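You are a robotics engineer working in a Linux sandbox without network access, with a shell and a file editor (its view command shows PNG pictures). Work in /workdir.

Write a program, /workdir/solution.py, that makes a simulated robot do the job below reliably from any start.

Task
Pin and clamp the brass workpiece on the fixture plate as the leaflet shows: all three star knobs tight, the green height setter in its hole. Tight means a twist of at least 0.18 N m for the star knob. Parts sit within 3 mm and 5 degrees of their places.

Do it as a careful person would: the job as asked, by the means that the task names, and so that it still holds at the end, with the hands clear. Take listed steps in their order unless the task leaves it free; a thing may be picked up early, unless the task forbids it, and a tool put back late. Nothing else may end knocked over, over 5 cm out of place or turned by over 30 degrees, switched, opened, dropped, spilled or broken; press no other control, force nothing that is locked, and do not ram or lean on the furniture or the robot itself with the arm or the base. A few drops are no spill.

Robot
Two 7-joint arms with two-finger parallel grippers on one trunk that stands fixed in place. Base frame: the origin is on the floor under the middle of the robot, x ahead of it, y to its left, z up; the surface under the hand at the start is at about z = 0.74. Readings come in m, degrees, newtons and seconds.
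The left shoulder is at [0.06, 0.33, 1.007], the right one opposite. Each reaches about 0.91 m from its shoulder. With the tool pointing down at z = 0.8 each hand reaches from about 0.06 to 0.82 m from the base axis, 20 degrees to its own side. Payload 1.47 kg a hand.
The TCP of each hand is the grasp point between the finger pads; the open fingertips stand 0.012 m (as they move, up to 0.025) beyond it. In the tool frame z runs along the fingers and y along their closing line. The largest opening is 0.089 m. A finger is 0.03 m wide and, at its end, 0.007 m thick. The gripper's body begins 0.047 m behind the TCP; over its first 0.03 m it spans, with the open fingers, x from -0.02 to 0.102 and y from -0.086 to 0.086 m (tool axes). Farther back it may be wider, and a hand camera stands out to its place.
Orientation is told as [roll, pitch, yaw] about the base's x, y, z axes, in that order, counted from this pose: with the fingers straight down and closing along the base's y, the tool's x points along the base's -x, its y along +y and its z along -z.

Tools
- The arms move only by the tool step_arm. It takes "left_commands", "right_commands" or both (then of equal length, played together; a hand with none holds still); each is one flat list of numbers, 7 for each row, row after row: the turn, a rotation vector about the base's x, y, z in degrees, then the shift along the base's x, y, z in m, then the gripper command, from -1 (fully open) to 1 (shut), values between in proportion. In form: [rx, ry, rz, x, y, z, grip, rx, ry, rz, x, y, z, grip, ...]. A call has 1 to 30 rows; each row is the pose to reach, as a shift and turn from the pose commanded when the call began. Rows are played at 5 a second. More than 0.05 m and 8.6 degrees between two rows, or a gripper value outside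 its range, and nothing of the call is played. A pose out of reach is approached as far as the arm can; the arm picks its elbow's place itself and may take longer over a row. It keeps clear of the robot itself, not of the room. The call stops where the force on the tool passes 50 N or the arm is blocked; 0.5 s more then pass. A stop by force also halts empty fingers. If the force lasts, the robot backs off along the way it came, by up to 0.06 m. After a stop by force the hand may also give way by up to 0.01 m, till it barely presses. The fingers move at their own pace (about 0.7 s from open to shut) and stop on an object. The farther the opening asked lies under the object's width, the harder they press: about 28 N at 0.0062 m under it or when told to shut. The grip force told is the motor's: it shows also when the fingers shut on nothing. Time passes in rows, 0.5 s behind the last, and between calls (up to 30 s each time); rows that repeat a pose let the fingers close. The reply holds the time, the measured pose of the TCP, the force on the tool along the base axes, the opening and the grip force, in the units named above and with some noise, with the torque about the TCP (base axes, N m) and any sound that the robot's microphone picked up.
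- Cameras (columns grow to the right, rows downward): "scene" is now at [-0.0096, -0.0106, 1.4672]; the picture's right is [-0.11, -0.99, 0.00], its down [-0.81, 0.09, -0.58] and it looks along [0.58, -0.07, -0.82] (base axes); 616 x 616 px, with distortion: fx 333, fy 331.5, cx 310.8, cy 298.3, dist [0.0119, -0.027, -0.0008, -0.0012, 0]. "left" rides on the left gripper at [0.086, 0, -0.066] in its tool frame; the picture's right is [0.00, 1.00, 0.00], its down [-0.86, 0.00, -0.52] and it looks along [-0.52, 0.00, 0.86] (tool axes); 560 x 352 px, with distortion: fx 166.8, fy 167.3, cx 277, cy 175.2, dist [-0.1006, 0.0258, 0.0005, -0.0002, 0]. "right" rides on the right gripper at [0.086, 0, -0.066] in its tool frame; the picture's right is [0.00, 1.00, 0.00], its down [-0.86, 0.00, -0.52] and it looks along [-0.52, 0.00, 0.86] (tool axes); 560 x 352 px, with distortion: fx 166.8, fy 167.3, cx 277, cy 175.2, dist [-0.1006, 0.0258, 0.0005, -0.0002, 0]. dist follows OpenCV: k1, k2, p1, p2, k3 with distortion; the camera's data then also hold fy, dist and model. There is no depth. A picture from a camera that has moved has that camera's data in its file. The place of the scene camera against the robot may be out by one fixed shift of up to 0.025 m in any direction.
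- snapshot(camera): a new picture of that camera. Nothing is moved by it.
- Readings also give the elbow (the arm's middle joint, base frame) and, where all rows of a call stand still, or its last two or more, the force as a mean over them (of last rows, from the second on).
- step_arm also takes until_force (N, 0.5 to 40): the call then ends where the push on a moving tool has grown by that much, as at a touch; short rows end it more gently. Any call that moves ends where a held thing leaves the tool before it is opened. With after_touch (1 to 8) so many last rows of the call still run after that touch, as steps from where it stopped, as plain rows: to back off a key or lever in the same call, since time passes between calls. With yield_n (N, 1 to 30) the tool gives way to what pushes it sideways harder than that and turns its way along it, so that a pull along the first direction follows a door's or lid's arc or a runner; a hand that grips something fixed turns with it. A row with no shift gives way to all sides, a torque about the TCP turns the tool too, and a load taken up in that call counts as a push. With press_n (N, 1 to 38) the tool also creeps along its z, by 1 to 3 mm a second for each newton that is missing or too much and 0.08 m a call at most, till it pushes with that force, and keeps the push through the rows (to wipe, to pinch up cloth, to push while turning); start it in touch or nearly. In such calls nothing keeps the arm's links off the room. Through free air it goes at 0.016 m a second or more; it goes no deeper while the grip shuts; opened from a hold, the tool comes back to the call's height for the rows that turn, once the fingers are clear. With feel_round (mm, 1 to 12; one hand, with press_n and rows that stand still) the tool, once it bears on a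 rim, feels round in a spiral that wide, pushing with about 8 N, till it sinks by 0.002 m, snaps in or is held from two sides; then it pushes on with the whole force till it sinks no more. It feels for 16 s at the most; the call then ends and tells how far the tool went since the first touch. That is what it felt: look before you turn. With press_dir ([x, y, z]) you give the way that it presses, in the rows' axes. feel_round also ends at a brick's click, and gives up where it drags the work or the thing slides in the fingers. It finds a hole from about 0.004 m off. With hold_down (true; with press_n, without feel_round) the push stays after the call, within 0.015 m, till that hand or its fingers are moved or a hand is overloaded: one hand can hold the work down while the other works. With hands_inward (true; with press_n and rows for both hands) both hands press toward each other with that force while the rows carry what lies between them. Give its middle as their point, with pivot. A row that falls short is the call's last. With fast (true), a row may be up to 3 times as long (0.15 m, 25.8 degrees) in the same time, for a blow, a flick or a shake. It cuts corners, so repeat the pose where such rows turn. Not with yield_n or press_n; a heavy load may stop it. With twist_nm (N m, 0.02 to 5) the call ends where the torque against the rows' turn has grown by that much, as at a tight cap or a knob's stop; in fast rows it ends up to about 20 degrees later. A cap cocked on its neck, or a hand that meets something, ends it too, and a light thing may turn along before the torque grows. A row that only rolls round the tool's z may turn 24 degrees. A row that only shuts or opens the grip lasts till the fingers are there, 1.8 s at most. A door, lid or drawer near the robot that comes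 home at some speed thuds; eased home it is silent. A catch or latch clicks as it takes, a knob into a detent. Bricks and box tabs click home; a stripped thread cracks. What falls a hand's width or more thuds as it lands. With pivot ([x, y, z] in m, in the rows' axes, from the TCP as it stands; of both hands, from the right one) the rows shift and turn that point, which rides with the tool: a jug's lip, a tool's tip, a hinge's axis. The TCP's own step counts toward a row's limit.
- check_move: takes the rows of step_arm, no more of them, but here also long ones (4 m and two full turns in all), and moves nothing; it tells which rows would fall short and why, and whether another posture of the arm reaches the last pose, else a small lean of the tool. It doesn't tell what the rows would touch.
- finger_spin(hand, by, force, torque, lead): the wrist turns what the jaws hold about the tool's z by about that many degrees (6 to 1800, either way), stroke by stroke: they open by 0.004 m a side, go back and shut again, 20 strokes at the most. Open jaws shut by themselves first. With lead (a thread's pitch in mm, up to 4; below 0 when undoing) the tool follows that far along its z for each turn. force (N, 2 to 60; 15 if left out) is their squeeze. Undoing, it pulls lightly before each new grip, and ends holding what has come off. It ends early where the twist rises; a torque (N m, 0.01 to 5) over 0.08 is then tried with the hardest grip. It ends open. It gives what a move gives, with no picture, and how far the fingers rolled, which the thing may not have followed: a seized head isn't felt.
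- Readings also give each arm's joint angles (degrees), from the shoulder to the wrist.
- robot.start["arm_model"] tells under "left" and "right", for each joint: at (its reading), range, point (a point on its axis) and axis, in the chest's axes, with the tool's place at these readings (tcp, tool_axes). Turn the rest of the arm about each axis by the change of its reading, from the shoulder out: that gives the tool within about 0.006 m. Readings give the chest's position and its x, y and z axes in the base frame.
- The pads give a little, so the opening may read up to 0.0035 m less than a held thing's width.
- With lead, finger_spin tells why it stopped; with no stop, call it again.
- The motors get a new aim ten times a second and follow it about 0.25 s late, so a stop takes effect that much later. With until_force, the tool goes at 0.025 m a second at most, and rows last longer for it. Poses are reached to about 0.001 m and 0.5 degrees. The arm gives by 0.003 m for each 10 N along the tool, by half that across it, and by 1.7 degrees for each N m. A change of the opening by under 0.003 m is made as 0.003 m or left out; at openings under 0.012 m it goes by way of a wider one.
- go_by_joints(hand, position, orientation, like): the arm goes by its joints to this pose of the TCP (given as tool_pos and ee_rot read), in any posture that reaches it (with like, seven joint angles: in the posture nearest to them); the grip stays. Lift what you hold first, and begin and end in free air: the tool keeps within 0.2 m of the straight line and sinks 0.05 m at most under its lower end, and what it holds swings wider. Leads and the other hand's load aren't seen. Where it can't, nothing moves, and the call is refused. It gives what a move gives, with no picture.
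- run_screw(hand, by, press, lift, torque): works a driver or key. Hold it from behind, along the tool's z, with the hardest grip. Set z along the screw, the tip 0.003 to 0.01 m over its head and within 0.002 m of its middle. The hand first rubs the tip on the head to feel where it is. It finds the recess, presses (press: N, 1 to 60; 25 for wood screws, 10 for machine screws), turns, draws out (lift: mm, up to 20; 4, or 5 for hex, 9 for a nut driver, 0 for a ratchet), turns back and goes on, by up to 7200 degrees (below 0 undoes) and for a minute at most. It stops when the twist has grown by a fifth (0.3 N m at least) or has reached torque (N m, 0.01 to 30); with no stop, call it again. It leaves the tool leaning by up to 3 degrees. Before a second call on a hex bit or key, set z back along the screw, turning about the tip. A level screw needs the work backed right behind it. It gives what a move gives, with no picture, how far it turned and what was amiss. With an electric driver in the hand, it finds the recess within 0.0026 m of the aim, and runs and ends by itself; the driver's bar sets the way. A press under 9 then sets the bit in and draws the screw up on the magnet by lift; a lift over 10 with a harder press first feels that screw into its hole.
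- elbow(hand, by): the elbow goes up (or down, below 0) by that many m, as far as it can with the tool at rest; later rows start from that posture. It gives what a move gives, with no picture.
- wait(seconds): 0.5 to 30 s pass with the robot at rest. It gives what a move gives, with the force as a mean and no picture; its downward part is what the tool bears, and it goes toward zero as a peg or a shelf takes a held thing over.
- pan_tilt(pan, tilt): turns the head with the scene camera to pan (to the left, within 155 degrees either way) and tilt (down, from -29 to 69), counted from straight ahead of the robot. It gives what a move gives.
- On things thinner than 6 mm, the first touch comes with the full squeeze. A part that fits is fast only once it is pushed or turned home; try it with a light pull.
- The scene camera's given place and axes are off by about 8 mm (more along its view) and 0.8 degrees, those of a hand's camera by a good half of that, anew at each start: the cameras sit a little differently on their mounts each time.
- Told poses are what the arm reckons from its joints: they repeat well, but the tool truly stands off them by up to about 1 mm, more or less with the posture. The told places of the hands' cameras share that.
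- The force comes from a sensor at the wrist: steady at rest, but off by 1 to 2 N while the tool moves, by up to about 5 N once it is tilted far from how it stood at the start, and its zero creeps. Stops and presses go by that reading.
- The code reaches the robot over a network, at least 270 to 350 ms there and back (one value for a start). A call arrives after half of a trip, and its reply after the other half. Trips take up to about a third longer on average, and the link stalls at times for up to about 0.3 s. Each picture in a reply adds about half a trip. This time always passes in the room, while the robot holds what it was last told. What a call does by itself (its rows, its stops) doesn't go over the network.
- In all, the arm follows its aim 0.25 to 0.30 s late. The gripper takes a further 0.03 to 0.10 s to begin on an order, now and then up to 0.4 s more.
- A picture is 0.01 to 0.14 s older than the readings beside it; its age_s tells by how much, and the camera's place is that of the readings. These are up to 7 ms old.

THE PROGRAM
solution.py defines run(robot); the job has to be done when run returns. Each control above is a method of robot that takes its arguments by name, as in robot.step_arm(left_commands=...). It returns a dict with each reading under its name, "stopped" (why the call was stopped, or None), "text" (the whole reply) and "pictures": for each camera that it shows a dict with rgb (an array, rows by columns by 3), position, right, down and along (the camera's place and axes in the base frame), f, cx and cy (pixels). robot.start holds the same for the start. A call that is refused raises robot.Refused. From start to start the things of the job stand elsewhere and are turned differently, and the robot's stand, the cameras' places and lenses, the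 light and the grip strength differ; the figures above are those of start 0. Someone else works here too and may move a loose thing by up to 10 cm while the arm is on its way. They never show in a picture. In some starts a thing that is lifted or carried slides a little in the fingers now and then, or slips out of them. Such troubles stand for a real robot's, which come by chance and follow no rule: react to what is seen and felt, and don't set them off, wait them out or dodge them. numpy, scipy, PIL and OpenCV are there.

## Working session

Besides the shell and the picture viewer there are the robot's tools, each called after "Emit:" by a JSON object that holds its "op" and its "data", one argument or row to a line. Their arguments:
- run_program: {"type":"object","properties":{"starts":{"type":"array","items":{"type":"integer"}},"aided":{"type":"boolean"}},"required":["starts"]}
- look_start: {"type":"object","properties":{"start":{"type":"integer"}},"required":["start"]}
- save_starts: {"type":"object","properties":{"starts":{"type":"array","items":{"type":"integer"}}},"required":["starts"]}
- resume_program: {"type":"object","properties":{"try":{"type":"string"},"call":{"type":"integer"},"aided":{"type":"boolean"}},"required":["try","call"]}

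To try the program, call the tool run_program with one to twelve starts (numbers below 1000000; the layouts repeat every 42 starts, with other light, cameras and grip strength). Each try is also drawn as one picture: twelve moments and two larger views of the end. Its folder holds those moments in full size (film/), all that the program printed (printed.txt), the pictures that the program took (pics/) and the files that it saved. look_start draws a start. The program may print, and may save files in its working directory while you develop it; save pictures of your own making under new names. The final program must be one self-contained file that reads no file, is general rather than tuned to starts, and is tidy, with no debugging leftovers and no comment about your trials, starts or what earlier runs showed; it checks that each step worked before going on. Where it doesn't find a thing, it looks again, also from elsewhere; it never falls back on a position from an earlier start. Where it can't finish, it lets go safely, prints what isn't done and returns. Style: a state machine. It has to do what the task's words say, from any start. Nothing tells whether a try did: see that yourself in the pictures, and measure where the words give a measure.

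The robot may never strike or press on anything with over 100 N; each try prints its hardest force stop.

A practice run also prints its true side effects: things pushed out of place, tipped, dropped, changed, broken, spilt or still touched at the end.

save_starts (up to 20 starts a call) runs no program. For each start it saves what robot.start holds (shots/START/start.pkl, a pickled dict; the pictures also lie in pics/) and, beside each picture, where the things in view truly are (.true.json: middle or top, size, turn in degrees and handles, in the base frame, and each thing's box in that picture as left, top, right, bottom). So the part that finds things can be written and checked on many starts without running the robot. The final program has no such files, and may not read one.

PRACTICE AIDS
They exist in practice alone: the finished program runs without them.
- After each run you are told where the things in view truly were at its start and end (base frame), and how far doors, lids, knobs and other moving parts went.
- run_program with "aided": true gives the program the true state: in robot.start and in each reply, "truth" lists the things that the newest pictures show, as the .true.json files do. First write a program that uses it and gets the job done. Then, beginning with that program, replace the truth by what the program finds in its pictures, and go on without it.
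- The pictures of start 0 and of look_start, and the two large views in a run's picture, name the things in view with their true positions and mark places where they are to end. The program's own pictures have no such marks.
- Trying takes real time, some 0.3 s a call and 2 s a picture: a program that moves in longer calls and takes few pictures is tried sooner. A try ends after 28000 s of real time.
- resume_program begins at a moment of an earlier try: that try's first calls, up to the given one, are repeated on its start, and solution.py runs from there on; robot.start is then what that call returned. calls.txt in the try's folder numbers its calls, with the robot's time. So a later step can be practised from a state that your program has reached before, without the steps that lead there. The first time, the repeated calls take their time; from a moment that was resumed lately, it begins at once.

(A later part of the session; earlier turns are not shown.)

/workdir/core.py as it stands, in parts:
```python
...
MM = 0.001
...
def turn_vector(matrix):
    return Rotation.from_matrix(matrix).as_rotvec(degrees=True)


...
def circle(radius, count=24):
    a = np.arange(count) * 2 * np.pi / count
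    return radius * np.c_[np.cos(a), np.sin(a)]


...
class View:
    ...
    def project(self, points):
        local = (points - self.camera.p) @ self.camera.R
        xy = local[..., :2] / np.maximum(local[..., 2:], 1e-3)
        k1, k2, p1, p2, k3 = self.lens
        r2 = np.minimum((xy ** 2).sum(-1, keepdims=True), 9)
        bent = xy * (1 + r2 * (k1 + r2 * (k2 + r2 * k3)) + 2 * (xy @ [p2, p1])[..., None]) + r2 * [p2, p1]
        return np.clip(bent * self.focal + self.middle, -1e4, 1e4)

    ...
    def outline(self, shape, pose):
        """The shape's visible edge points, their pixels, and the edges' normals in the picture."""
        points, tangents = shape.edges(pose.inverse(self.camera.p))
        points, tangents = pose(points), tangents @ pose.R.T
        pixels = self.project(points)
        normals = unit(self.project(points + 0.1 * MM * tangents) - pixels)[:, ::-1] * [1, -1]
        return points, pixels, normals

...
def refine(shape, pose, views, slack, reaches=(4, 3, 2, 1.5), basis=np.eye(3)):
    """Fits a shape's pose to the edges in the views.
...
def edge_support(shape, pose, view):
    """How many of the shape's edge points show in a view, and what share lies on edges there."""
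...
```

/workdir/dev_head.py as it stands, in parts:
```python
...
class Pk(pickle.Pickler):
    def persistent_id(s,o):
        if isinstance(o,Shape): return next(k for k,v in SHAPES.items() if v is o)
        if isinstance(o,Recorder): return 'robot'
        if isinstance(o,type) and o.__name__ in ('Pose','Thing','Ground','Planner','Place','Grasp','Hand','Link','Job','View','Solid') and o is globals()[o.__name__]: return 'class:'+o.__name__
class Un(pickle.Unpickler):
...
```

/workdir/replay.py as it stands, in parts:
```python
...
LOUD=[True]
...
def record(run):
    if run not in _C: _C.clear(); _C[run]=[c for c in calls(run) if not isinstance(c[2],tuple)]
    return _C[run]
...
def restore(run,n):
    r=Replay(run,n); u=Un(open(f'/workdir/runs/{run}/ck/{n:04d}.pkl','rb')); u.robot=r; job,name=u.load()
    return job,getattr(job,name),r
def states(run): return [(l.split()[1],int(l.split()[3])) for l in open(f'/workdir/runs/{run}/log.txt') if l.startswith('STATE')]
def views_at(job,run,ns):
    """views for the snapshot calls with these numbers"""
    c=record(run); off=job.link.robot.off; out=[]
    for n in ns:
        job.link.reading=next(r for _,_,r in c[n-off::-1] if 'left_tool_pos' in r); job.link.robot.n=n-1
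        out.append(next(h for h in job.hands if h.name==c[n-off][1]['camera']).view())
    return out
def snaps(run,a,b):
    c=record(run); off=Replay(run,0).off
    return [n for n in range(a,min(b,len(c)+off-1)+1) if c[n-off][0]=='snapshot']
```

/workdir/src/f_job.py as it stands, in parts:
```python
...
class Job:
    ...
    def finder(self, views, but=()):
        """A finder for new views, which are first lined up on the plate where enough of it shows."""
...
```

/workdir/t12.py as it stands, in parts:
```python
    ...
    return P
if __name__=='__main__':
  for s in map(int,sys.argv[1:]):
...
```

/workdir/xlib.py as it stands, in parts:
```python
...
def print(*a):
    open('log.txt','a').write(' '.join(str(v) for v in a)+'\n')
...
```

View /workdir/v/a.png

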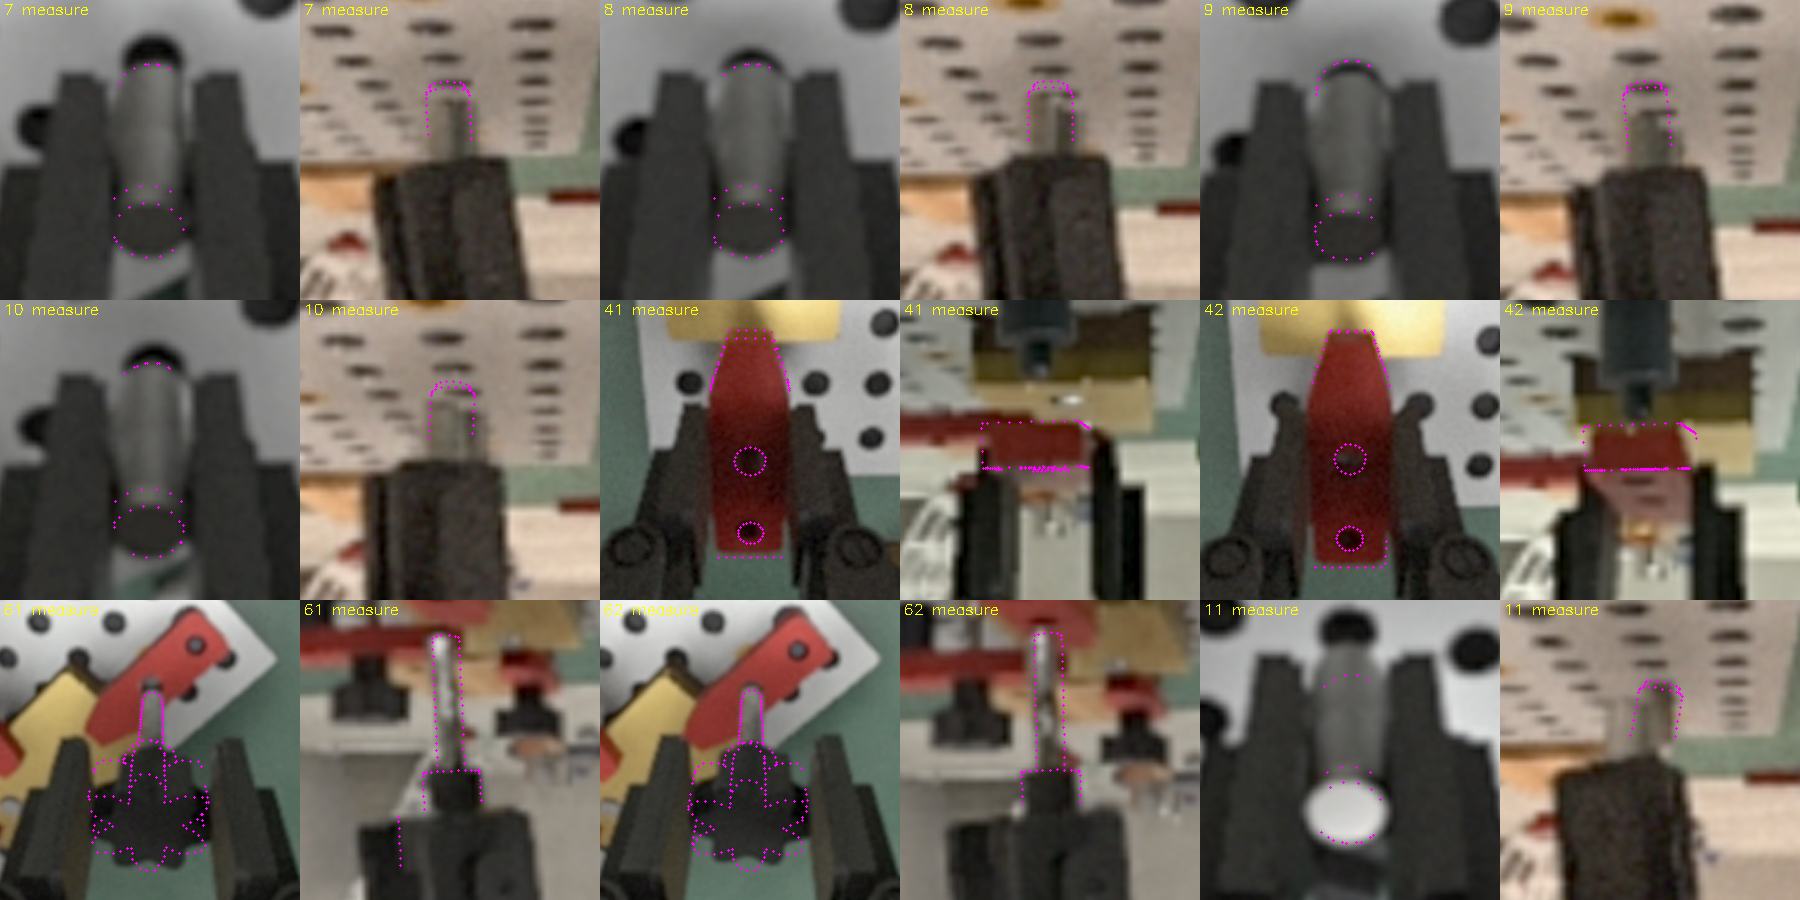

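```bash
cd /workdir && cat > t17.py <<'E'
"""collect all in-hand measurement scenes of some runs -> v/inhand.pkl"""
from replay import *
LOUD[0]=False
out=[]
for run in sys.argv[1:]:
    st=states(run)
    for i,(name,n) in enumerate(st[:-1]):
        if name in ('align','hand_over','put_down') and st[i-1][0]!='recover':
            try: job,_,r=restore(run,n)
            except Exception as e: continue
            if job.hand.part is None: continue
            h=job.hand; ns=snaps(run,n,st[i+1][1]); c=record(run); groups=[]
            for k in ns:
                if c[k][1]['camera']==h.name: groups.append([k])
                elif groups: groups[-1].append(k)
            for j,g in enumerate(groups):
                V=views_at(job,run,g); f=job.finder(V,(h.part,))
                for v in V: v.__dict__.pop('smooth',None)
                out.append(dict(run=run,state=name,prev=st[i-1][0],n=g[0],j=j,shape=h.part.shape,f=f,tool=h.pose,held=h.as_gripped))
                f.ground=None; f.known=[]
    with open(f'/workdir/v/inhand_{run}.pkl','wb') as fh: Pk(fh).dump([{**d,'f':d['f'].views} for d in out])
    out=[]
E
sed -i "s/'Job','View','Solid')/'Job','View','Solid','Finder')/" dev_head.py
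(python3 t17.py 015_start{86,87,88,90,91,93} & python3 t17.py 015_start{97,99,100,103,104,108}; wait); ls -la v/inhand* | awk '{s+=$5} END {print s/1e6}'
cat > t18.py <<'E'
from replay import *
import glob
def load():
    for fn in sorted(glob.glob('/workdir/v/inhand_*.pkl')):
        u=Un(open(fn,'rb')); u.robot=None
        yield from u.load()
if __name__=='__main__':
  rows={}; tiles=[]
  for d in load():
    S,v,t=d['shape'],d['f'][0],d['tool']; p=t@d['held']
    q=refine(S,p,[v],[.3,.7,1,.3,1,.5],(2.5,2,1.5,1.5),t.R); s=edge_support(S,q,v)
    dv=np.r_[(q(S.centre)-p(S.centre))@t.R/MM,turn_vector(q.R@p.R.T)@t.R]
    rows.setdefault((S.name,d['state'],d['prev']),[]).append((np.r_[dv,s],d))
  for k,r in rows.items():
    a=np.array([x[0] for x in r]); med=np.median(a,0); print(k,len(a),med.round(2),a.std(0).round(2))
    for x,d in r:
        if d['j']==0 and (x[7]<med[7]-.13 or abs(x[2]-med[2])>1.5 or abs(x[4]-med[4])>2.5):
            print('    ',d['run'],d['n'],x.round(2)); S,v=d['shape'],d['f'][0]; p=d['tool']@d['held']
            pts,px,_=v.outline(S,p); c=v.project(p(S.centre)); rr=max(30,np.abs(px-c).max()*1.25); kk=150/rr
            im=cv2.warpAffine(v.rgb,np.array([[kk,0,150-kk*c[0]],[0,kk,150-kk*c[1]]]),(300,300),flags=cv2.INTER_CUBIC); im=(255*(im/255.)**0.7).astype(np.uint8)
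            for a_ in px: cv2.circle(im,tuple(np.round((a_-c)*kk+150).astype(int).tolist()),1,(255,0,255),-1)
            cv2.putText(im,f"{d['run'][9:]} {d['n']} {d['state']}",(3,14),0,.5,(255,255,0)); tiles.append(im[...,::-1])
  tiles=tiles[:18]; tiles+=[tiles[0]*0]*(-len(tiles)%6); cv2.imwrite('/workdir/v/a.png',np.vstack([np.hstack(tiles[i:i+6]) for i in range(0,len(tiles),6)]))
E
python3 t18.py
```

```text
579.356
('dowel pin', 'align', 'fetch') 61 [ 0.03 -0.09  0.23 -0.    0.31 -0.   26.    0.75] [0.05 0.44 0.48 0.02 0.2  0.   3.05 0.12]
     015_start103 66 [ 0.15  0.27  1.83  0.01  0.06 -0.   28.    0.68]
     015_start87 66 [ 0.11  0.23  1.39  0.01 -0.14  0.01 23.    0.57]
     015_start87 92 [ 0.07  0.22  0.42  0.02  0.74  0.01 23.    0.58]
     015_start91 94 [ 0.06  0.08  0.46  0.01  0.15  0.   20.    0.58]
     015_start93 155 [ 0.03 -0.01  0.24 -0.    0.29 -0.   24.    0.61]
('dowel pin', 'hand_over', 'fetch') 1 [-0.01 -0.05 -0.27 -0.   -0.73 -0.07 24.    0.89] [0. 0. 0. 0. 0. 0. 0. 0.]
('dowel pin', 'align', 'hand_over') 4 [-0.1   0.74 -1.28  0.01  0.42 -0.   34.    0.72] [0.05 0.42 0.33 0.02 0.25 0.   3.96 0.11]
     015_start100 105 [-0.04  0.01 -0.81 -0.    0.54 -0.   27.    0.51]
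('spoil board', 'align', 'fetch') 24 [  0.19   0.56   0.01   0.02   0.03   0.   148.     0.8 ] [0.4  0.78 0.51 0.06 0.48 0.27 2.64 0.13]
     015_start103 132 [  0.31  -0.05   0.42   0.     0.77   0.05 145.     0.56]
     015_start86 138 [  0.25   0.82   0.53   0.03   1.05   0.31 149.     0.52]
     015_start87 120 [  0.32  -0.72   0.27   0.05   0.91  -0.31 147.     0.5 ]
('workpiece', 'align', 'fetch') 26 [  0.07   0.2    0.37   0.01   0.41   0.   144.     0.83] [0.28 0.67 0.64 0.04 0.68 0.18 3.77 0.11]
     015_start108 152 [  0.19   0.27   2.83   0.08  -0.01   0.06 142.     0.84]
     015_start87 148 [  0.24  -1.19   0.68   0.     0.43  -0.02 142.     0.56]
     015_start88 255 [  0.09  -0.95   0.65   0.05   1.15  -0.31 141.     0.47]
('heel post', 'align', 'fetch') 90 [-0.   -0.24 -0.07  0.    0.14  0.   66.    0.6 ] [0.06 0.43 0.58 0.03 0.3  0.01 2.96 0.09]
     015_start103 260 [ 0.03  0.29  0.32  0.03 -0.1   0.01 65.    0.34]
     015_start86 201 [ 0.01 -0.13  0.34 -0.01 -0.36  0.   69.    0.33]
     015_start88 284 [ 0.02 -0.04 -0.02 -0.04  0.58 -0.   69.    0.37]
     015_start97 187 [ 0.17 -0.71  1.7   0.05  0.28 -0.   64.    0.62]
('strap clamp', 'align', 'fetch') 45 [ 0.01 -0.22  0.21 -0.    0.07 -0.04 96.    0.73] [0.12 0.64 0.93 0.01 0.44 0.18 2.38 0.08]
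     015_start86 330 [-0.19 -0.57 -2.27  0.    0.14  0.37 97.    0.66]
     015_start87 267 [-0.15 -0.86 -1.12  0.   -0.23  0.36 96.    0.39]
     015_start87 320 [-0.3   1.05 -1.93  0.    0.96 -0.05 97.    0.71]
('heel post', 'hand_over', 'fetch') 1 [-0.03  0.22 -0.01 -0.    0.42 -0.   62.    0.72] [0. 0. 0. 0. 0. 0. 0. 0.]
('heel post', 'align', 'hand_over') 2 [ 0.17 -0.76  1.52 -0.03  0.05  0.   69.    0.57] [0.01 0.02 0.06 0.01 0.02 0.   0.   0.02]
('star knob', 'hand_over', 'fetch') 12 [-0.01 -0.03 -0.09 -0.    0.06  0.04 24.5   0.47] [ 0.05  0.31  0.35  0.03  0.19  0.1  51.78  0.08]
('star knob', 'align', 'hand_over') 39 [ -0.04  -0.03  -0.26   0.08   0.32   0.02 137.     0.51] [ 0.05  0.61  0.46  0.13  0.5   0.07 11.44  0.11]
     015_start86 469 [ -0.07  -0.28  -0.85   0.05   0.72   0.02 158.     0.33]
     015_start87 485 [ -0.02   0.95  -0.38  -0.27   0.29  -0.06 157.     0.38]
     015_start93 435 [  0.03   0.51   0.1    0.1    0.01   0.09 129.     0.38]
     015_start93 500 [ -0.01   0.68  -0.13  -0.06  -0.23   0.03 161.     0.36]
     015_start93 574 [  0.01   0.87   0.1   -0.15  -0.23   0.02 152.     0.35]
     015_start99 362 [ -0.05  -0.57  -0.61   0.1    0.25   0.08 138.     0.33]
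('height setter', 'align', 'fetch') 10 [-0.07 -0.03 -0.1  -0.    0.09 -0.   73.    0.82] [0.05 0.14 0.46 0.01 0.2  0.   3.76 0.01]
('star knob', 'align', 'give_back') 4 [  0.04  -1.22   0.27   0.17   0.22   0.06 160.5    0.34] [0.03 0.29 0.19 0.09 0.25 0.04 1.22 0.03]
('strap clamp', 'put_down', 'give_back') 1 [-0.08  0.16 -0.76 -0.02 -0.21  0.05 86.    0.66] [0. 0. 0. 0. 0. 0. 0. 0.]
('star knob', 'put_down', 'fetch') 1 [ -0.03  -0.25  -0.27   0.08  -0.49  -0.28 152.     0.74] [0. 0. 0. 0. 0. 0. 0. 0.]
```

View /workdir/v/a.png

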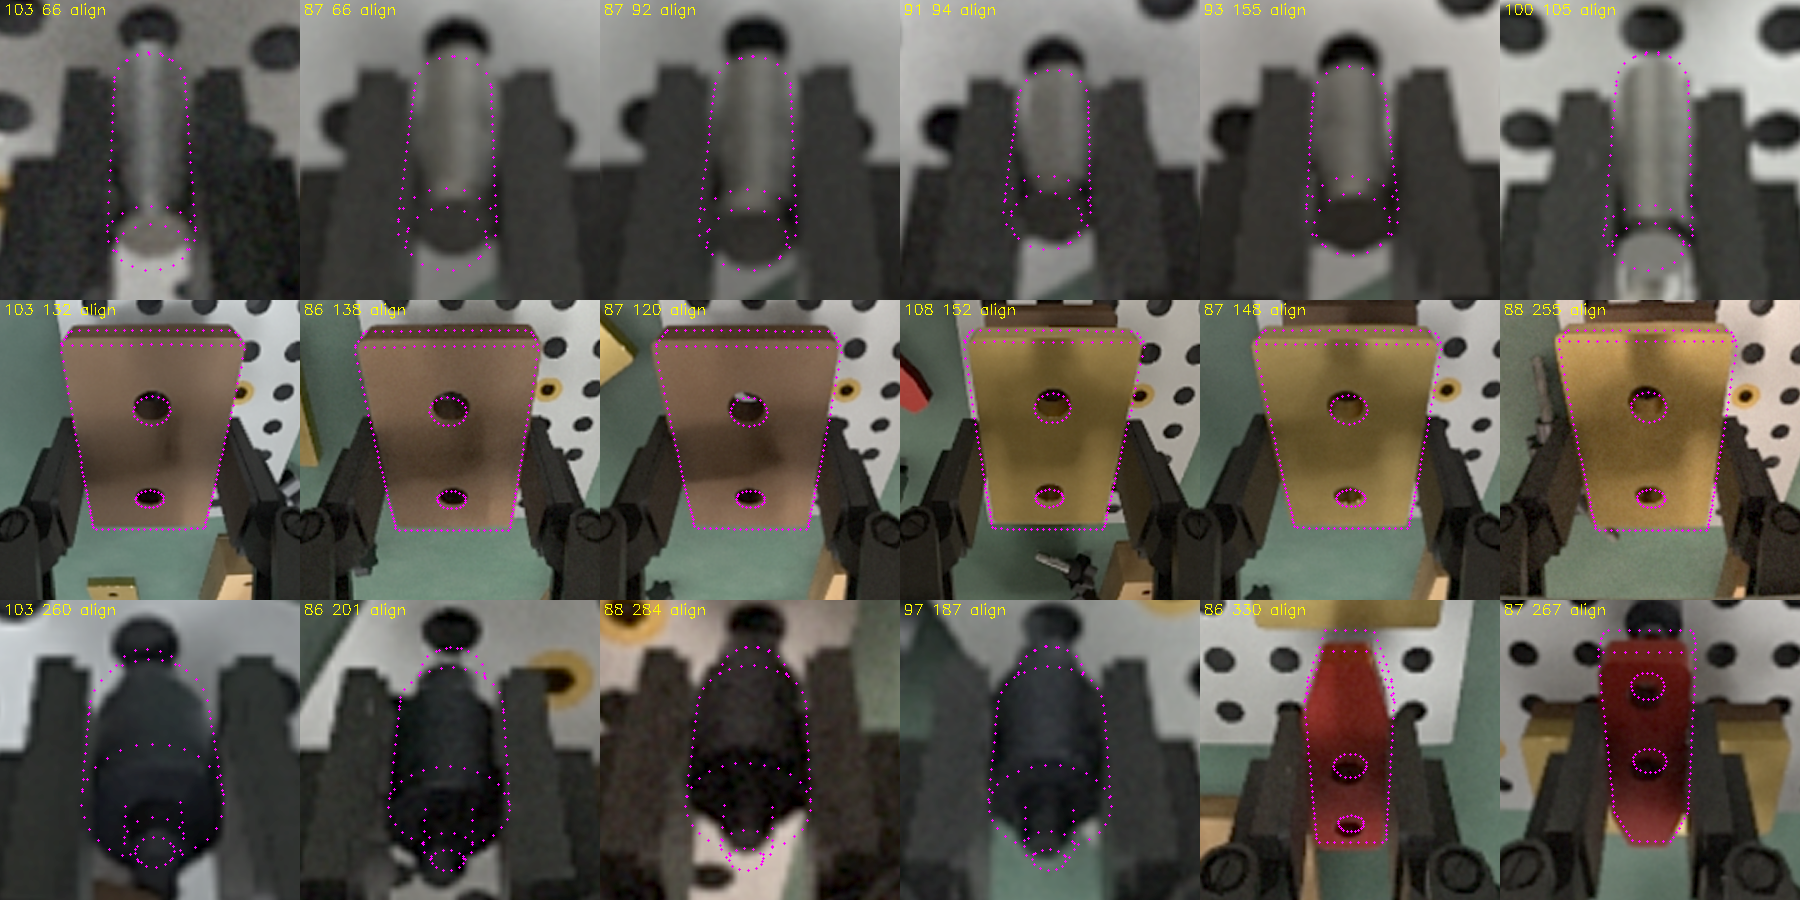

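```bash
cd /workdir && for p in "86 201" "103 260" "88 284" "97 187" "86 330" "87 267" "87 320" "108 152"; do set -- $p; echo "== $p"; awk -v n=$2 '/^PLAN/{b=""} {if ($0 ~ /PLAN|fit|TOUCH|stopped/) b=b"\n"$0} /^STATE (insert|recover)/{if ($4>n) {print b; exit}}' runs/015_start$1/log.txt | sed 's/  */ /g' | cut -c1-150 | tail -n +2; done
```

```text
== 86 201
PLAN far post far post 0.7 right [0.4836 0.0626 0.761 ] 
 fit 21 fetch heel post [ 0.02 0.01 -0.06] [-0.2 0.26 0.21] merit [0.61 0.74] [0.75]
 fit 22 measure heel post [-3.2 -0.9 -0.48] [0.16 0.03 0. ] merit [0.18 0.72] [0.73, 0.74]
 fit 23 measure heel post [ 0.15 -0.18 0.43] [ 0.1 0.95 -0. ] merit [0.07 0.66] [0.67, 0.68]
 fit 24 measure heel post [ 0.14 -0.08 0.64] [-0.12 1.1 0. ] merit [0.1 0.68] [0.71, 0.65]
== 103 260
PLAN right post right post 1.2 right [0.3811 0.315 0.7606] 
 fit 33 fetch heel post [-0.13 -0.88 -0.03] [-0.26 0.09 -0.47] merit [0.51 0.73] [0.74]
 fit 34 measure heel post [-1.83 0.4 -0.86] [ 0.05 -0.07 0.02] merit [0.21 0.56] [0.57, 0.79]
 fit 35 measure heel post [ 0.13 0.11 -0.05] [0.14 0.42 0.04] merit [0.14 0.54] [0.56, 0.74]
== 88 284
PLAN far post far post 1.1 right [0.5199 0.1659 0.7611] 
 fit 24 fetch heel post [-0.26 -0.32 -0.04] [0.21 0.26 0.1 ] merit [0.55 0.73] [0.74]
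 fit 25 measure heel post [ 1.8 -0.49 1.64] [ 0.03 0.45 -0.01] merit [-0.03 0.6 ] [0.62, 0.6]
 fit 26 measure heel post [ 1.54 0.17 -1.61] [ 0.45 -0.22 -0. ] merit [-0.1 0.67] [0.68, 0.71]
 fit 27 measure heel post [-0.7 0. 0.24] [ 0.03 -0.79 0. ] merit [-0.05 0.62] [0.6, 0.69]
 fit 28 measure heel post [-0.36 0.3 0.16] [0.26 0.51 0. ] merit [-0.07 0.59] [0.59, 0.64]
== 97 187
PLAN far post far post 0.8 left [0.5009 0.1904 0.7607] 
 fit 21 fetch heel post [ 0.1 0.37 -0.02] [ 0.07 -0.02 0.1 ] merit [0.57 0.75] [0.75]
 fit 22 measure heel post [ 1.24 -0.74 0.87] [ 0.02 -0.07 -0. ] merit [0.24 0.62] [0.63, 0.92]
 fit 23 measure heel post [ 0.54 -0.83 1.61] [0.04 1.16 0. ] merit [0.13 0.6 ] [0.61, 0.55]
 fit 24 measure heel post [ 1.73 -0.98 0.5 ] [-0.05 0.02 0.01] merit [0.14 0.62] [0.63, 0.76]
 fit 25 measure heel post [-1.56 0.25 1.93] [0. 1.37 0.01] merit [0.13 0.62] [0.64, 0.53]
== 86 330
PLAN left clamp left clamp 0.6 right [0.4405 0.1221 0.745 ] 
 fit 42 fetch strap clamp [ 0.11 0.04 -0.04] [ 0.07 -0.05 -0.12] merit [0.81 0.85] [0.86]
 fit 43 measure strap clamp [-2.78 -0.78 -0.27] [-0.34 -0.18 0.15] merit [0.07 0.76] [0.76, 0.77]
 fit 44 measure strap clamp [0.1 0.1 0.19] [-0.15 0.04 -0.31] merit [0.01 0.74] [0.78, 0.72]
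== 87 267
PLAN far clamp far clamp 0.6 right [0.423 0.0395 0.7445] 
 fit 33 fetch strap clamp [-0.04 -0.69 0.05] [ 0.39 0.18 -0.13] merit [0.7 0.86] [0.87]
 fit 34 measure strap clamp [-2.55 -0.72 -0.62] [-0.18 -0.08 0.13] merit [-0.02 0.73] [0.74, 0.51]
 fit 35 measure strap clamp [ 0.43 0.05 -0.13] [0.04 0.62 0.28] merit [-0.02 0.74] [0.75, 0.64]
== 87 320
PLAN right clamp right clamp 1.6 right [0.4763 0.2391 0.7445] 
 fit 42 fetch strap clamp [-0.14 -0.93 0.08] [ 0.16 0.27 -0.04] merit [0.71 0.87] [0.87]
 fit 43 measure strap clamp [-2.16 1. -0.23] [ 0.09 0.18 -0.07] merit [0.01 0.71] [0.76, 0.66]
 fit 44 measure strap clamp [-0.54 0.08 0.26] [-0.04 -0.28 0.11] merit [-0.05 0.7 ] [0.71, 0.7]
== 108 152
PLAN workpiece workpiece 0.8 left [ 0.4396 -0.2213 0.7451] 
 fit 14 fetch workpiece [-0.03 -0.19 -0. ] [-0.17 0.08 -0.13] merit [1.04 0.9 ] [0.91]
 fit 15 measure workpiece [0.16 0.26 2.89] [ 0.13 -0.01 0.06] merit [0.43 0.83] [0.85, 0.82]
 fit 16 measure workpiece [-0.16 0.04 0.32] [-0.05 -0.18 0.04] merit [0.44 0.8 ] [0.79, 0.82]
```

```bash
cd /workdir && wc -l src/*.py && cat build.sh && ls dev runs
```

```text
   200 src/a_geometry.py
    84 src/b_shapes.py
   314 src/c_vision.py
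   303 src/c_work_finder.py
   232 src/d_motion.py
   368 src/e_planning.py
   524 src/f_job.py
  2025 total
#!/bin/bash
# build.sh            -> final solution.py ; build.sh dev.py -> sources + dev helpers + that file
cd /workdir
cat src/*.py > core.py; echo "log = lambda *a: None" >> core.py
if [ -z "$1" ]; then cat src/*.py | grep -v '#DEV$' > solution.py; else cat src/*.py dev_head.py "$@" > solution.py; fi
python3 -c "import ast;ast.parse(open('solution.py').read())"
dev:
data1.py
full.py
x1.py
x2.py

runs:
002_start1
005_start0
006_start0
006_start1
006_start3
006_start5
007_start1
008_start1
009_start0
009_start12
009_start14
009_start16
009_start17
009_start20
009_start21
009_start3
009_start38
009_start4
009_start40
009_start8
010_start1
010_start24
011_start1
011_start24
012_start24
013_start24
014_start1
015_start100
015_start103
015_start104
015_start108
015_start86
015_start87
015_start88
015_start90
015_start91
015_start93
015_start97
015_start99
tmp
```

```bash
cd /workdir && cat src/a_geometry.py src/b_shapes.py
```

```text
"""Milling set-up: pin and clamp a brass workpiece on a fixture plate with two arms.

The hand cameras are calibrated on the plate's hole grid. Parts are found by fitting
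their shapes to the pictures, stood upright by a handover where they lie, measured in
the fingers over their holes and lowered under force control. Every step is checked.
"""
import collections
import functools
import heapq
import itertools
from types import SimpleNamespace

import cv2
import numpy as np
from scipy.optimize import least_squares
from scipy.spatial import cKDTree
from scipy.spatial.transform import Rotation

cv2.setNumThreads(1)

# ---------------------------------------------------------------- geometry

MM = 0.001
X, Y, Z = np.eye(3)


def unit(v):
    return v / (np.linalg.norm(v, axis=-1, keepdims=True) + 1e-12)


def turn(axis, degrees):
    return cv2.Rodrigues(np.asarray(axis, float) * np.radians(degrees))[0]


def turn_vector(matrix):
    return Rotation.from_matrix(matrix).as_rotvec(degrees=True)


def angle_between(a, b):
    return np.degrees(np.arccos(np.clip(unit(a) @ unit(b), -1, 1)))


def swing(a, b):
    """The shortest turn that takes direction a to direction b."""
    axis = np.cross(a, b)
    if np.linalg.norm(axis) < 1e-9:
        axis = np.cross(a, X if abs(a[0]) < 0.9 else Y)
    return turn(unit(axis), angle_between(a, b))


def circle(radius, count=24):
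    a = np.arange(count) * 2 * np.pi / count
    return radius * np.c_[np.cos(a), np.sin(a)]


def rectangle(length, width):
    return np.array([[1, -1], [1, 1], [-1, 1], [-1, -1]]) * [length / 2, width / 2]


def at_height(points, z):
    return np.c_[points, np.full(len(points), z)]


def lattice(*axes):
    return np.stack(np.meshgrid(*axes, indexing="ij"), -1).reshape(-1, len(axes))


class Pose:
    """A rigid motion; calling it maps points."""

    def __init__(self, p=(0, 0, 0), R=None):
        self.p = np.array(p, float)
        self.R = np.eye(3) if R is None else np.array(R, float)

    def __call__(self, points):
        return np.asarray(points) @ self.R.T + self.p

    def __matmul__(self, other):
        return Pose(self(other.p), self.R @ other.R)

    @property
    def inverse(self):
        return Pose(-self.R.T @ self.p, self.R.T)

    @property
    def axis(self):
        return self.R[:, 2]

    def shifted(self, by):
        return Pose(self.p + by, self.R)

    def turned(self, matrix, about):
        return Pose(about + matrix @ (self.p - about), matrix @ self.R)


class Solid:
    """A convex prism along z, given in millimetres."""

    def __init__(self, outline, low, high, colour=0):
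        self.outline = np.array(outline, float) * MM
        self.low, self.high, self.colour = low * MM, high * MM, colour
        self.sides = np.roll(self.outline, -1, 0) - self.outline
        self.normals = unit(self.sides[:, ::-1] * [1, -1])
        self.planes = np.r_[at_height(self.normals, 0), [Z, -Z]]
        self.limits = np.r_[(self.normals * self.outline).sum(1), self.high, -self.low]

    def depth(self, points):
        """How far points lie inside; below zero outside."""
        return (self.limits - points @ self.planes.T).min(-1)

    def entry(self, eye, rays, inset=0.0):
        """The multiples of the rays from the eye at which they enter; infinite for a miss."""
        rate = rays @ self.planes.T
        ratio = (self.limits - inset - self.planes @ eye) / np.where(np.abs(rate) < 1e-12, 1e-12, rate)
        enters = np.where(rate < 0, ratio, 0).max(-1)
        leaves = np.where(rate >= 0, ratio, np.inf).min(-1)
        return np.where(leaves > np.maximum(enters, 0), enters, np.inf)

    @property
    def corners(self):
        return np.r_[at_height(self.outline, self.low), at_height(self.outline, self.high)]

    def rim(self, step):
        """Evenly spaced points round the outline, with their tangents."""
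        lengths = np.linalg.norm(self.sides, axis=1)
        ends = np.cumsum(lengths)
        count = max(12, int(ends[-1] / step))
        way = (np.arange(count) + 0.5) * ends[-1] / count
        side = np.searchsorted(ends, way)
        tangents = unit(self.sides)[side]
        return self.outline[side] + tangents * (way - ends[side] + lengths[side])[:, None], tangents


class Shape:
    """A union of solids with through holes: its edges as seen, and points on its skin."""

    def __init__(self, name, solids, holes=(), step=2.0, round_=False):
        self.name, self.solids, self.round, self.step = name, solids, round_, step * MM
        self.holes = np.array(holes, float).reshape(-1, 3) * MM
        self.height = max(s.high for s in solids)
        corners = np.concatenate([s.outline for s in solids])
        self.centre = np.r_[(corners.min(0) + corners.max(0)) / 2, self.height / 2]
        rims, skin = [], []
        for index, solid in enumerate(solids):
            flat, along = solid.rim(self.step)
            outward = at_height(along[:, ::-1] * [1, -1], 0)
            inner = lattice(*(np.arange(a + self.step * 0.75, b, self.step * 1.5)
                              for a, b in zip(solid.outline.min(0), solid.outline.max(0))))
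            inner = inner[solid.depth(at_height(inner, (solid.low + solid.high) / 2)) > 0]
            for earlier in solids[:index]:
                if (earlier.low, earlier.high) == (solid.low, solid.high):
                    inner = inner[earlier.depth(at_height(inner, (solid.low + solid.high) / 2)) <= 0]
            for x, y, radius in self.holes:
                inner = inner[np.hypot(*(inner - [x, y]).T) > radius + MM]
            for z, way in ((solid.low, -Z), (solid.high, Z)):
                points = at_height(flat, z)
                rims.append(np.c_[points, at_height(along, 0)][self.free(points + 0.2 * MM * (outward - way))
                                                               & self.free(points + 0.2 * MM * way)])
                traits = [*way, solid.colour, (1.5 * self.step) ** 2]
                skin.append(np.c_[at_height(inner, z), np.tile(traits, (len(inner), 1))])
            levels = self.levels(solid, 1.5 * self.step)
            area = np.linalg.norm(solid.sides, axis=1).sum() * (solid.high - solid.low) / len(flat) / len(levels)
            for z in levels:
                skin.append(np.c_[at_height(flat, z), outward, np.tile([solid.colour, area], (len(flat), 1))])
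        for (x, y, radius), z in itertools.product(self.holes, (0, self.height)):
            ring = circle(1, 20)
            rims.append(np.c_[at_height(ring * radius + [x, y], z), at_height(ring[:, ::-1] * [-1, 1], 0)])
        self.rims = np.concatenate(rims)
        skin = np.concatenate(skin)
        skin = skin[self.free(skin[:, :3] + 0.2 * MM * skin[:, 3:6])]
        self.skin, self.normals = skin[:, :3], skin[:, 3:6]
        self.colours, self.areas = skin[:, 6].astype(int), skin[:, 7]
        self.cloud = np.r_[self.skin, self.rims[:, :3]]
        self.radius = np.linalg.norm(self.cloud - self.centre, axis=1).max()

    @staticmethod
    def levels(solid, step):
        count = max(1, round((solid.high - solid.low) / step))
        return solid.low + (np.arange(count) + 0.5) * (solid.high - solid.low) / count

    def free(self, points):
        return self.gap(points) >= 0

    def gap(self, points):
        """About how far points lie outside; below zero inside."""
        return -np.max([s.depth(points) for s in self.solids], 0)

    def hides(self, eye, points):
        return np.any([s.entry(eye, points - eye, 0.1 * MM) < 1 for s in self.solids], 0)

    def edges(self, eye):
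        """Points and tangents of the rims and flanks that show from an eye in the shape's frame."""
        found = [self.rims]
        for solid in self.solids:
            facing = ((eye[:2] - solid.outline) * solid.normals).sum(1) > 0
            for corner in solid.outline[facing != np.roll(facing, 1)]:
                found.append([[*corner, z, 0, 0, 1] for z in self.levels(solid, self.step)])
        found = np.concatenate(found)
        found = found[~self.hides(eye, found[:, :3])]
        return found[:, :3], found[:, 3:]


# ---------------------------------------------------------------- the kit and the gripper

MAT, BEIGE, BLACK, PLASTIC, STEEL, THREAD, RED, BRASS, BROWN, WOOD, GREEN, WHITE, PAPER, ANY = range(14)
PITCH = 25
INSERTS = [(1, 1), (1, 7), (3, 4)]
PLATE_HEIGHT = 16 * MM


def hole(row, column):
    """A hole's place on the plate in millimetres: rows from the robot, columns from the left."""
    return (row - 2) * PITCH, (4 - column) * PITCH


def turned_part(name, *sections, extra=()):
    solids = [Solid(circle(d / 2), low, high, colour) for d, low, high, colour in sections]
    return Shape(name, solids + list(extra), round_=True)


def star_arm(degrees):
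    outline = np.array([[16.2, -1.5], [16.2, 1.5], [12, 4.2], [-12, 4.2], [-16.2, 1.5], [-16.2, -1.5],
                        [-12, -4.2], [12, -4.2]])
    return Solid(outline @ turn(Z, degrees)[:2, :2].T, 50, 64, PLASTIC)


PIN = turned_part("dowel pin", (12, 2, 34, STEEL), (9.6, 0, 36, STEEL))
POST = turned_part("heel post", (9.5, 0, 2, BLACK), (11.7, 1.5, 12, BLACK), (18, 11, 33, BLACK),
                   (7, 32, 40, BLACK), (4.5, 39, 42, BLACK))
SETTER = turned_part("height setter", (11.7, 0.5, 12, STEEL), (26, 11, 28, GREEN), (20, 27, 31, BRASS))
KNOB = turned_part("star knob", (7.6, 0.2, 39, THREAD), (16, 38, 51, PLASTIC),
                   extra=[star_arm(a) for a in (0, 60, 120)])
BOARD = Shape("spoil board", [Solid(rectangle(100, 56), 0, 12, BROWN)], [(25, 0, 6.3), (-25, 0, 6.3)], 3)
WORKPIECE = Shape("workpiece", [Solid(rectangle(100, 56), 0, 10, BRASS)], [(25, 0, 6.3), (-25, 0, 6.3)], 3)
CLAMP = Shape("strap clamp", [Solid([[-9.5, -11], [47, -11], [61.5, -6], [61.5, 6], [47, 11], [-9.5, 11]],
                                    0, 10, RED)], [(0, 0, 3.9), (25, 0, 4.5)], 2.5)
PLATE = Shape("fixture plate", [Solid(rectangle(136, 237), 0, 16, WHITE)],
              [(*hole(*h), 4 if h in INSERTS else 6.1) for h in itertools.product(range(5), range(9))], 3)
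LUG = Shape("plate lug", [Solid(rectangle(22, 22), 0, 5, ANY), Solid(circle(5, 8), 4, 9, ANY)], step=3)
PIN_HOLDER = Shape("pin holder", [Solid(rectangle(150, 96), 0, 16, WOOD)],
                   [(x, y, 6.4) for x in (-50, 0, 50) for y in (-24, 24)], 3)
KNOB_HOLDER = Shape("knob holder", [Solid(rectangle(156, 46), 0, 38, WOOD)],
                    [(x, 0, 4.5) for x in (-58, 0, 58)], 3)
LEAFLET = Shape("leaflet", [Solid([[0, 0], [193, 0], [153, 265]], 0, 420, PAPER)], step=6)

FULL_OPENING = 0.0889
CAMERA_IN_TOOL = np.array([0.086, 0, -0.066])


def fingertip(opening):
    """How far the fingertips stand beyond the TCP; the linkage swings them out as it shuts."""
    return np.sqrt(0.055 ** 2 - (opening / 2 - 0.009) ** 2) - 0.0299


def gripper_boxes(opening):
    """Boxes round fingers, linkage, body, camera and wrist: low and high corners in the tool frame."""
    h, t = opening / 2 / MM, fingertip(opening) / MM
    finger = [((-15.5, h, t - 18), (15.5, h + 7.5, t)),
              ((-16, h, t - 42), (16, h + 13, t - 18)),
              ((-18, h, t - 52), (18, h + 24, t - 42)),
              ((-18, h, t - 72), (18, h + 36, t - 52)),
              ((-19, 0, -105), (19, h + 43, t - 68))]
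    mirrored = [((a[0], -b[1], a[2]), (b[0], -a[1], b[2])) for a, b in finger]
    body = [((-22, -52, -75), (22, 52, -47)),
            ((-39, -52, -150), (39, 52, -70)),
            ((-48, -48, -300), (48, 48, -150)),
            ((20, -22, -110), (104, 22, -48))]
    return np.array(finger + mirrored + body) * MM


def gripper_shape(opening, with_camera=True):
    boxes = gripper_boxes(opening)[:None if with_camera else -1] / MM
    solids = [Solid(rectangle(*(b - a)[:2] + 1) + (a + b)[:2] / 2, a[2], b[2] + 1, ANY) for a, b in boxes]
    return SimpleNamespace(solids=solids, holes=())


@functools.cache
def gripper_cloud(opening):
    """Points along the edges of the gripper's boxes."""
    lines = []
    for box, axis in itertools.product(gripper_boxes(opening), range(3)):
        ticks = [np.linspace(*box[:, k], 2 + (k == axis) * int(np.ptp(box[:, k]) / 0.008)) for k in range(3)]
        lines.append(lattice(*ticks))
    return np.concatenate(lines)
```

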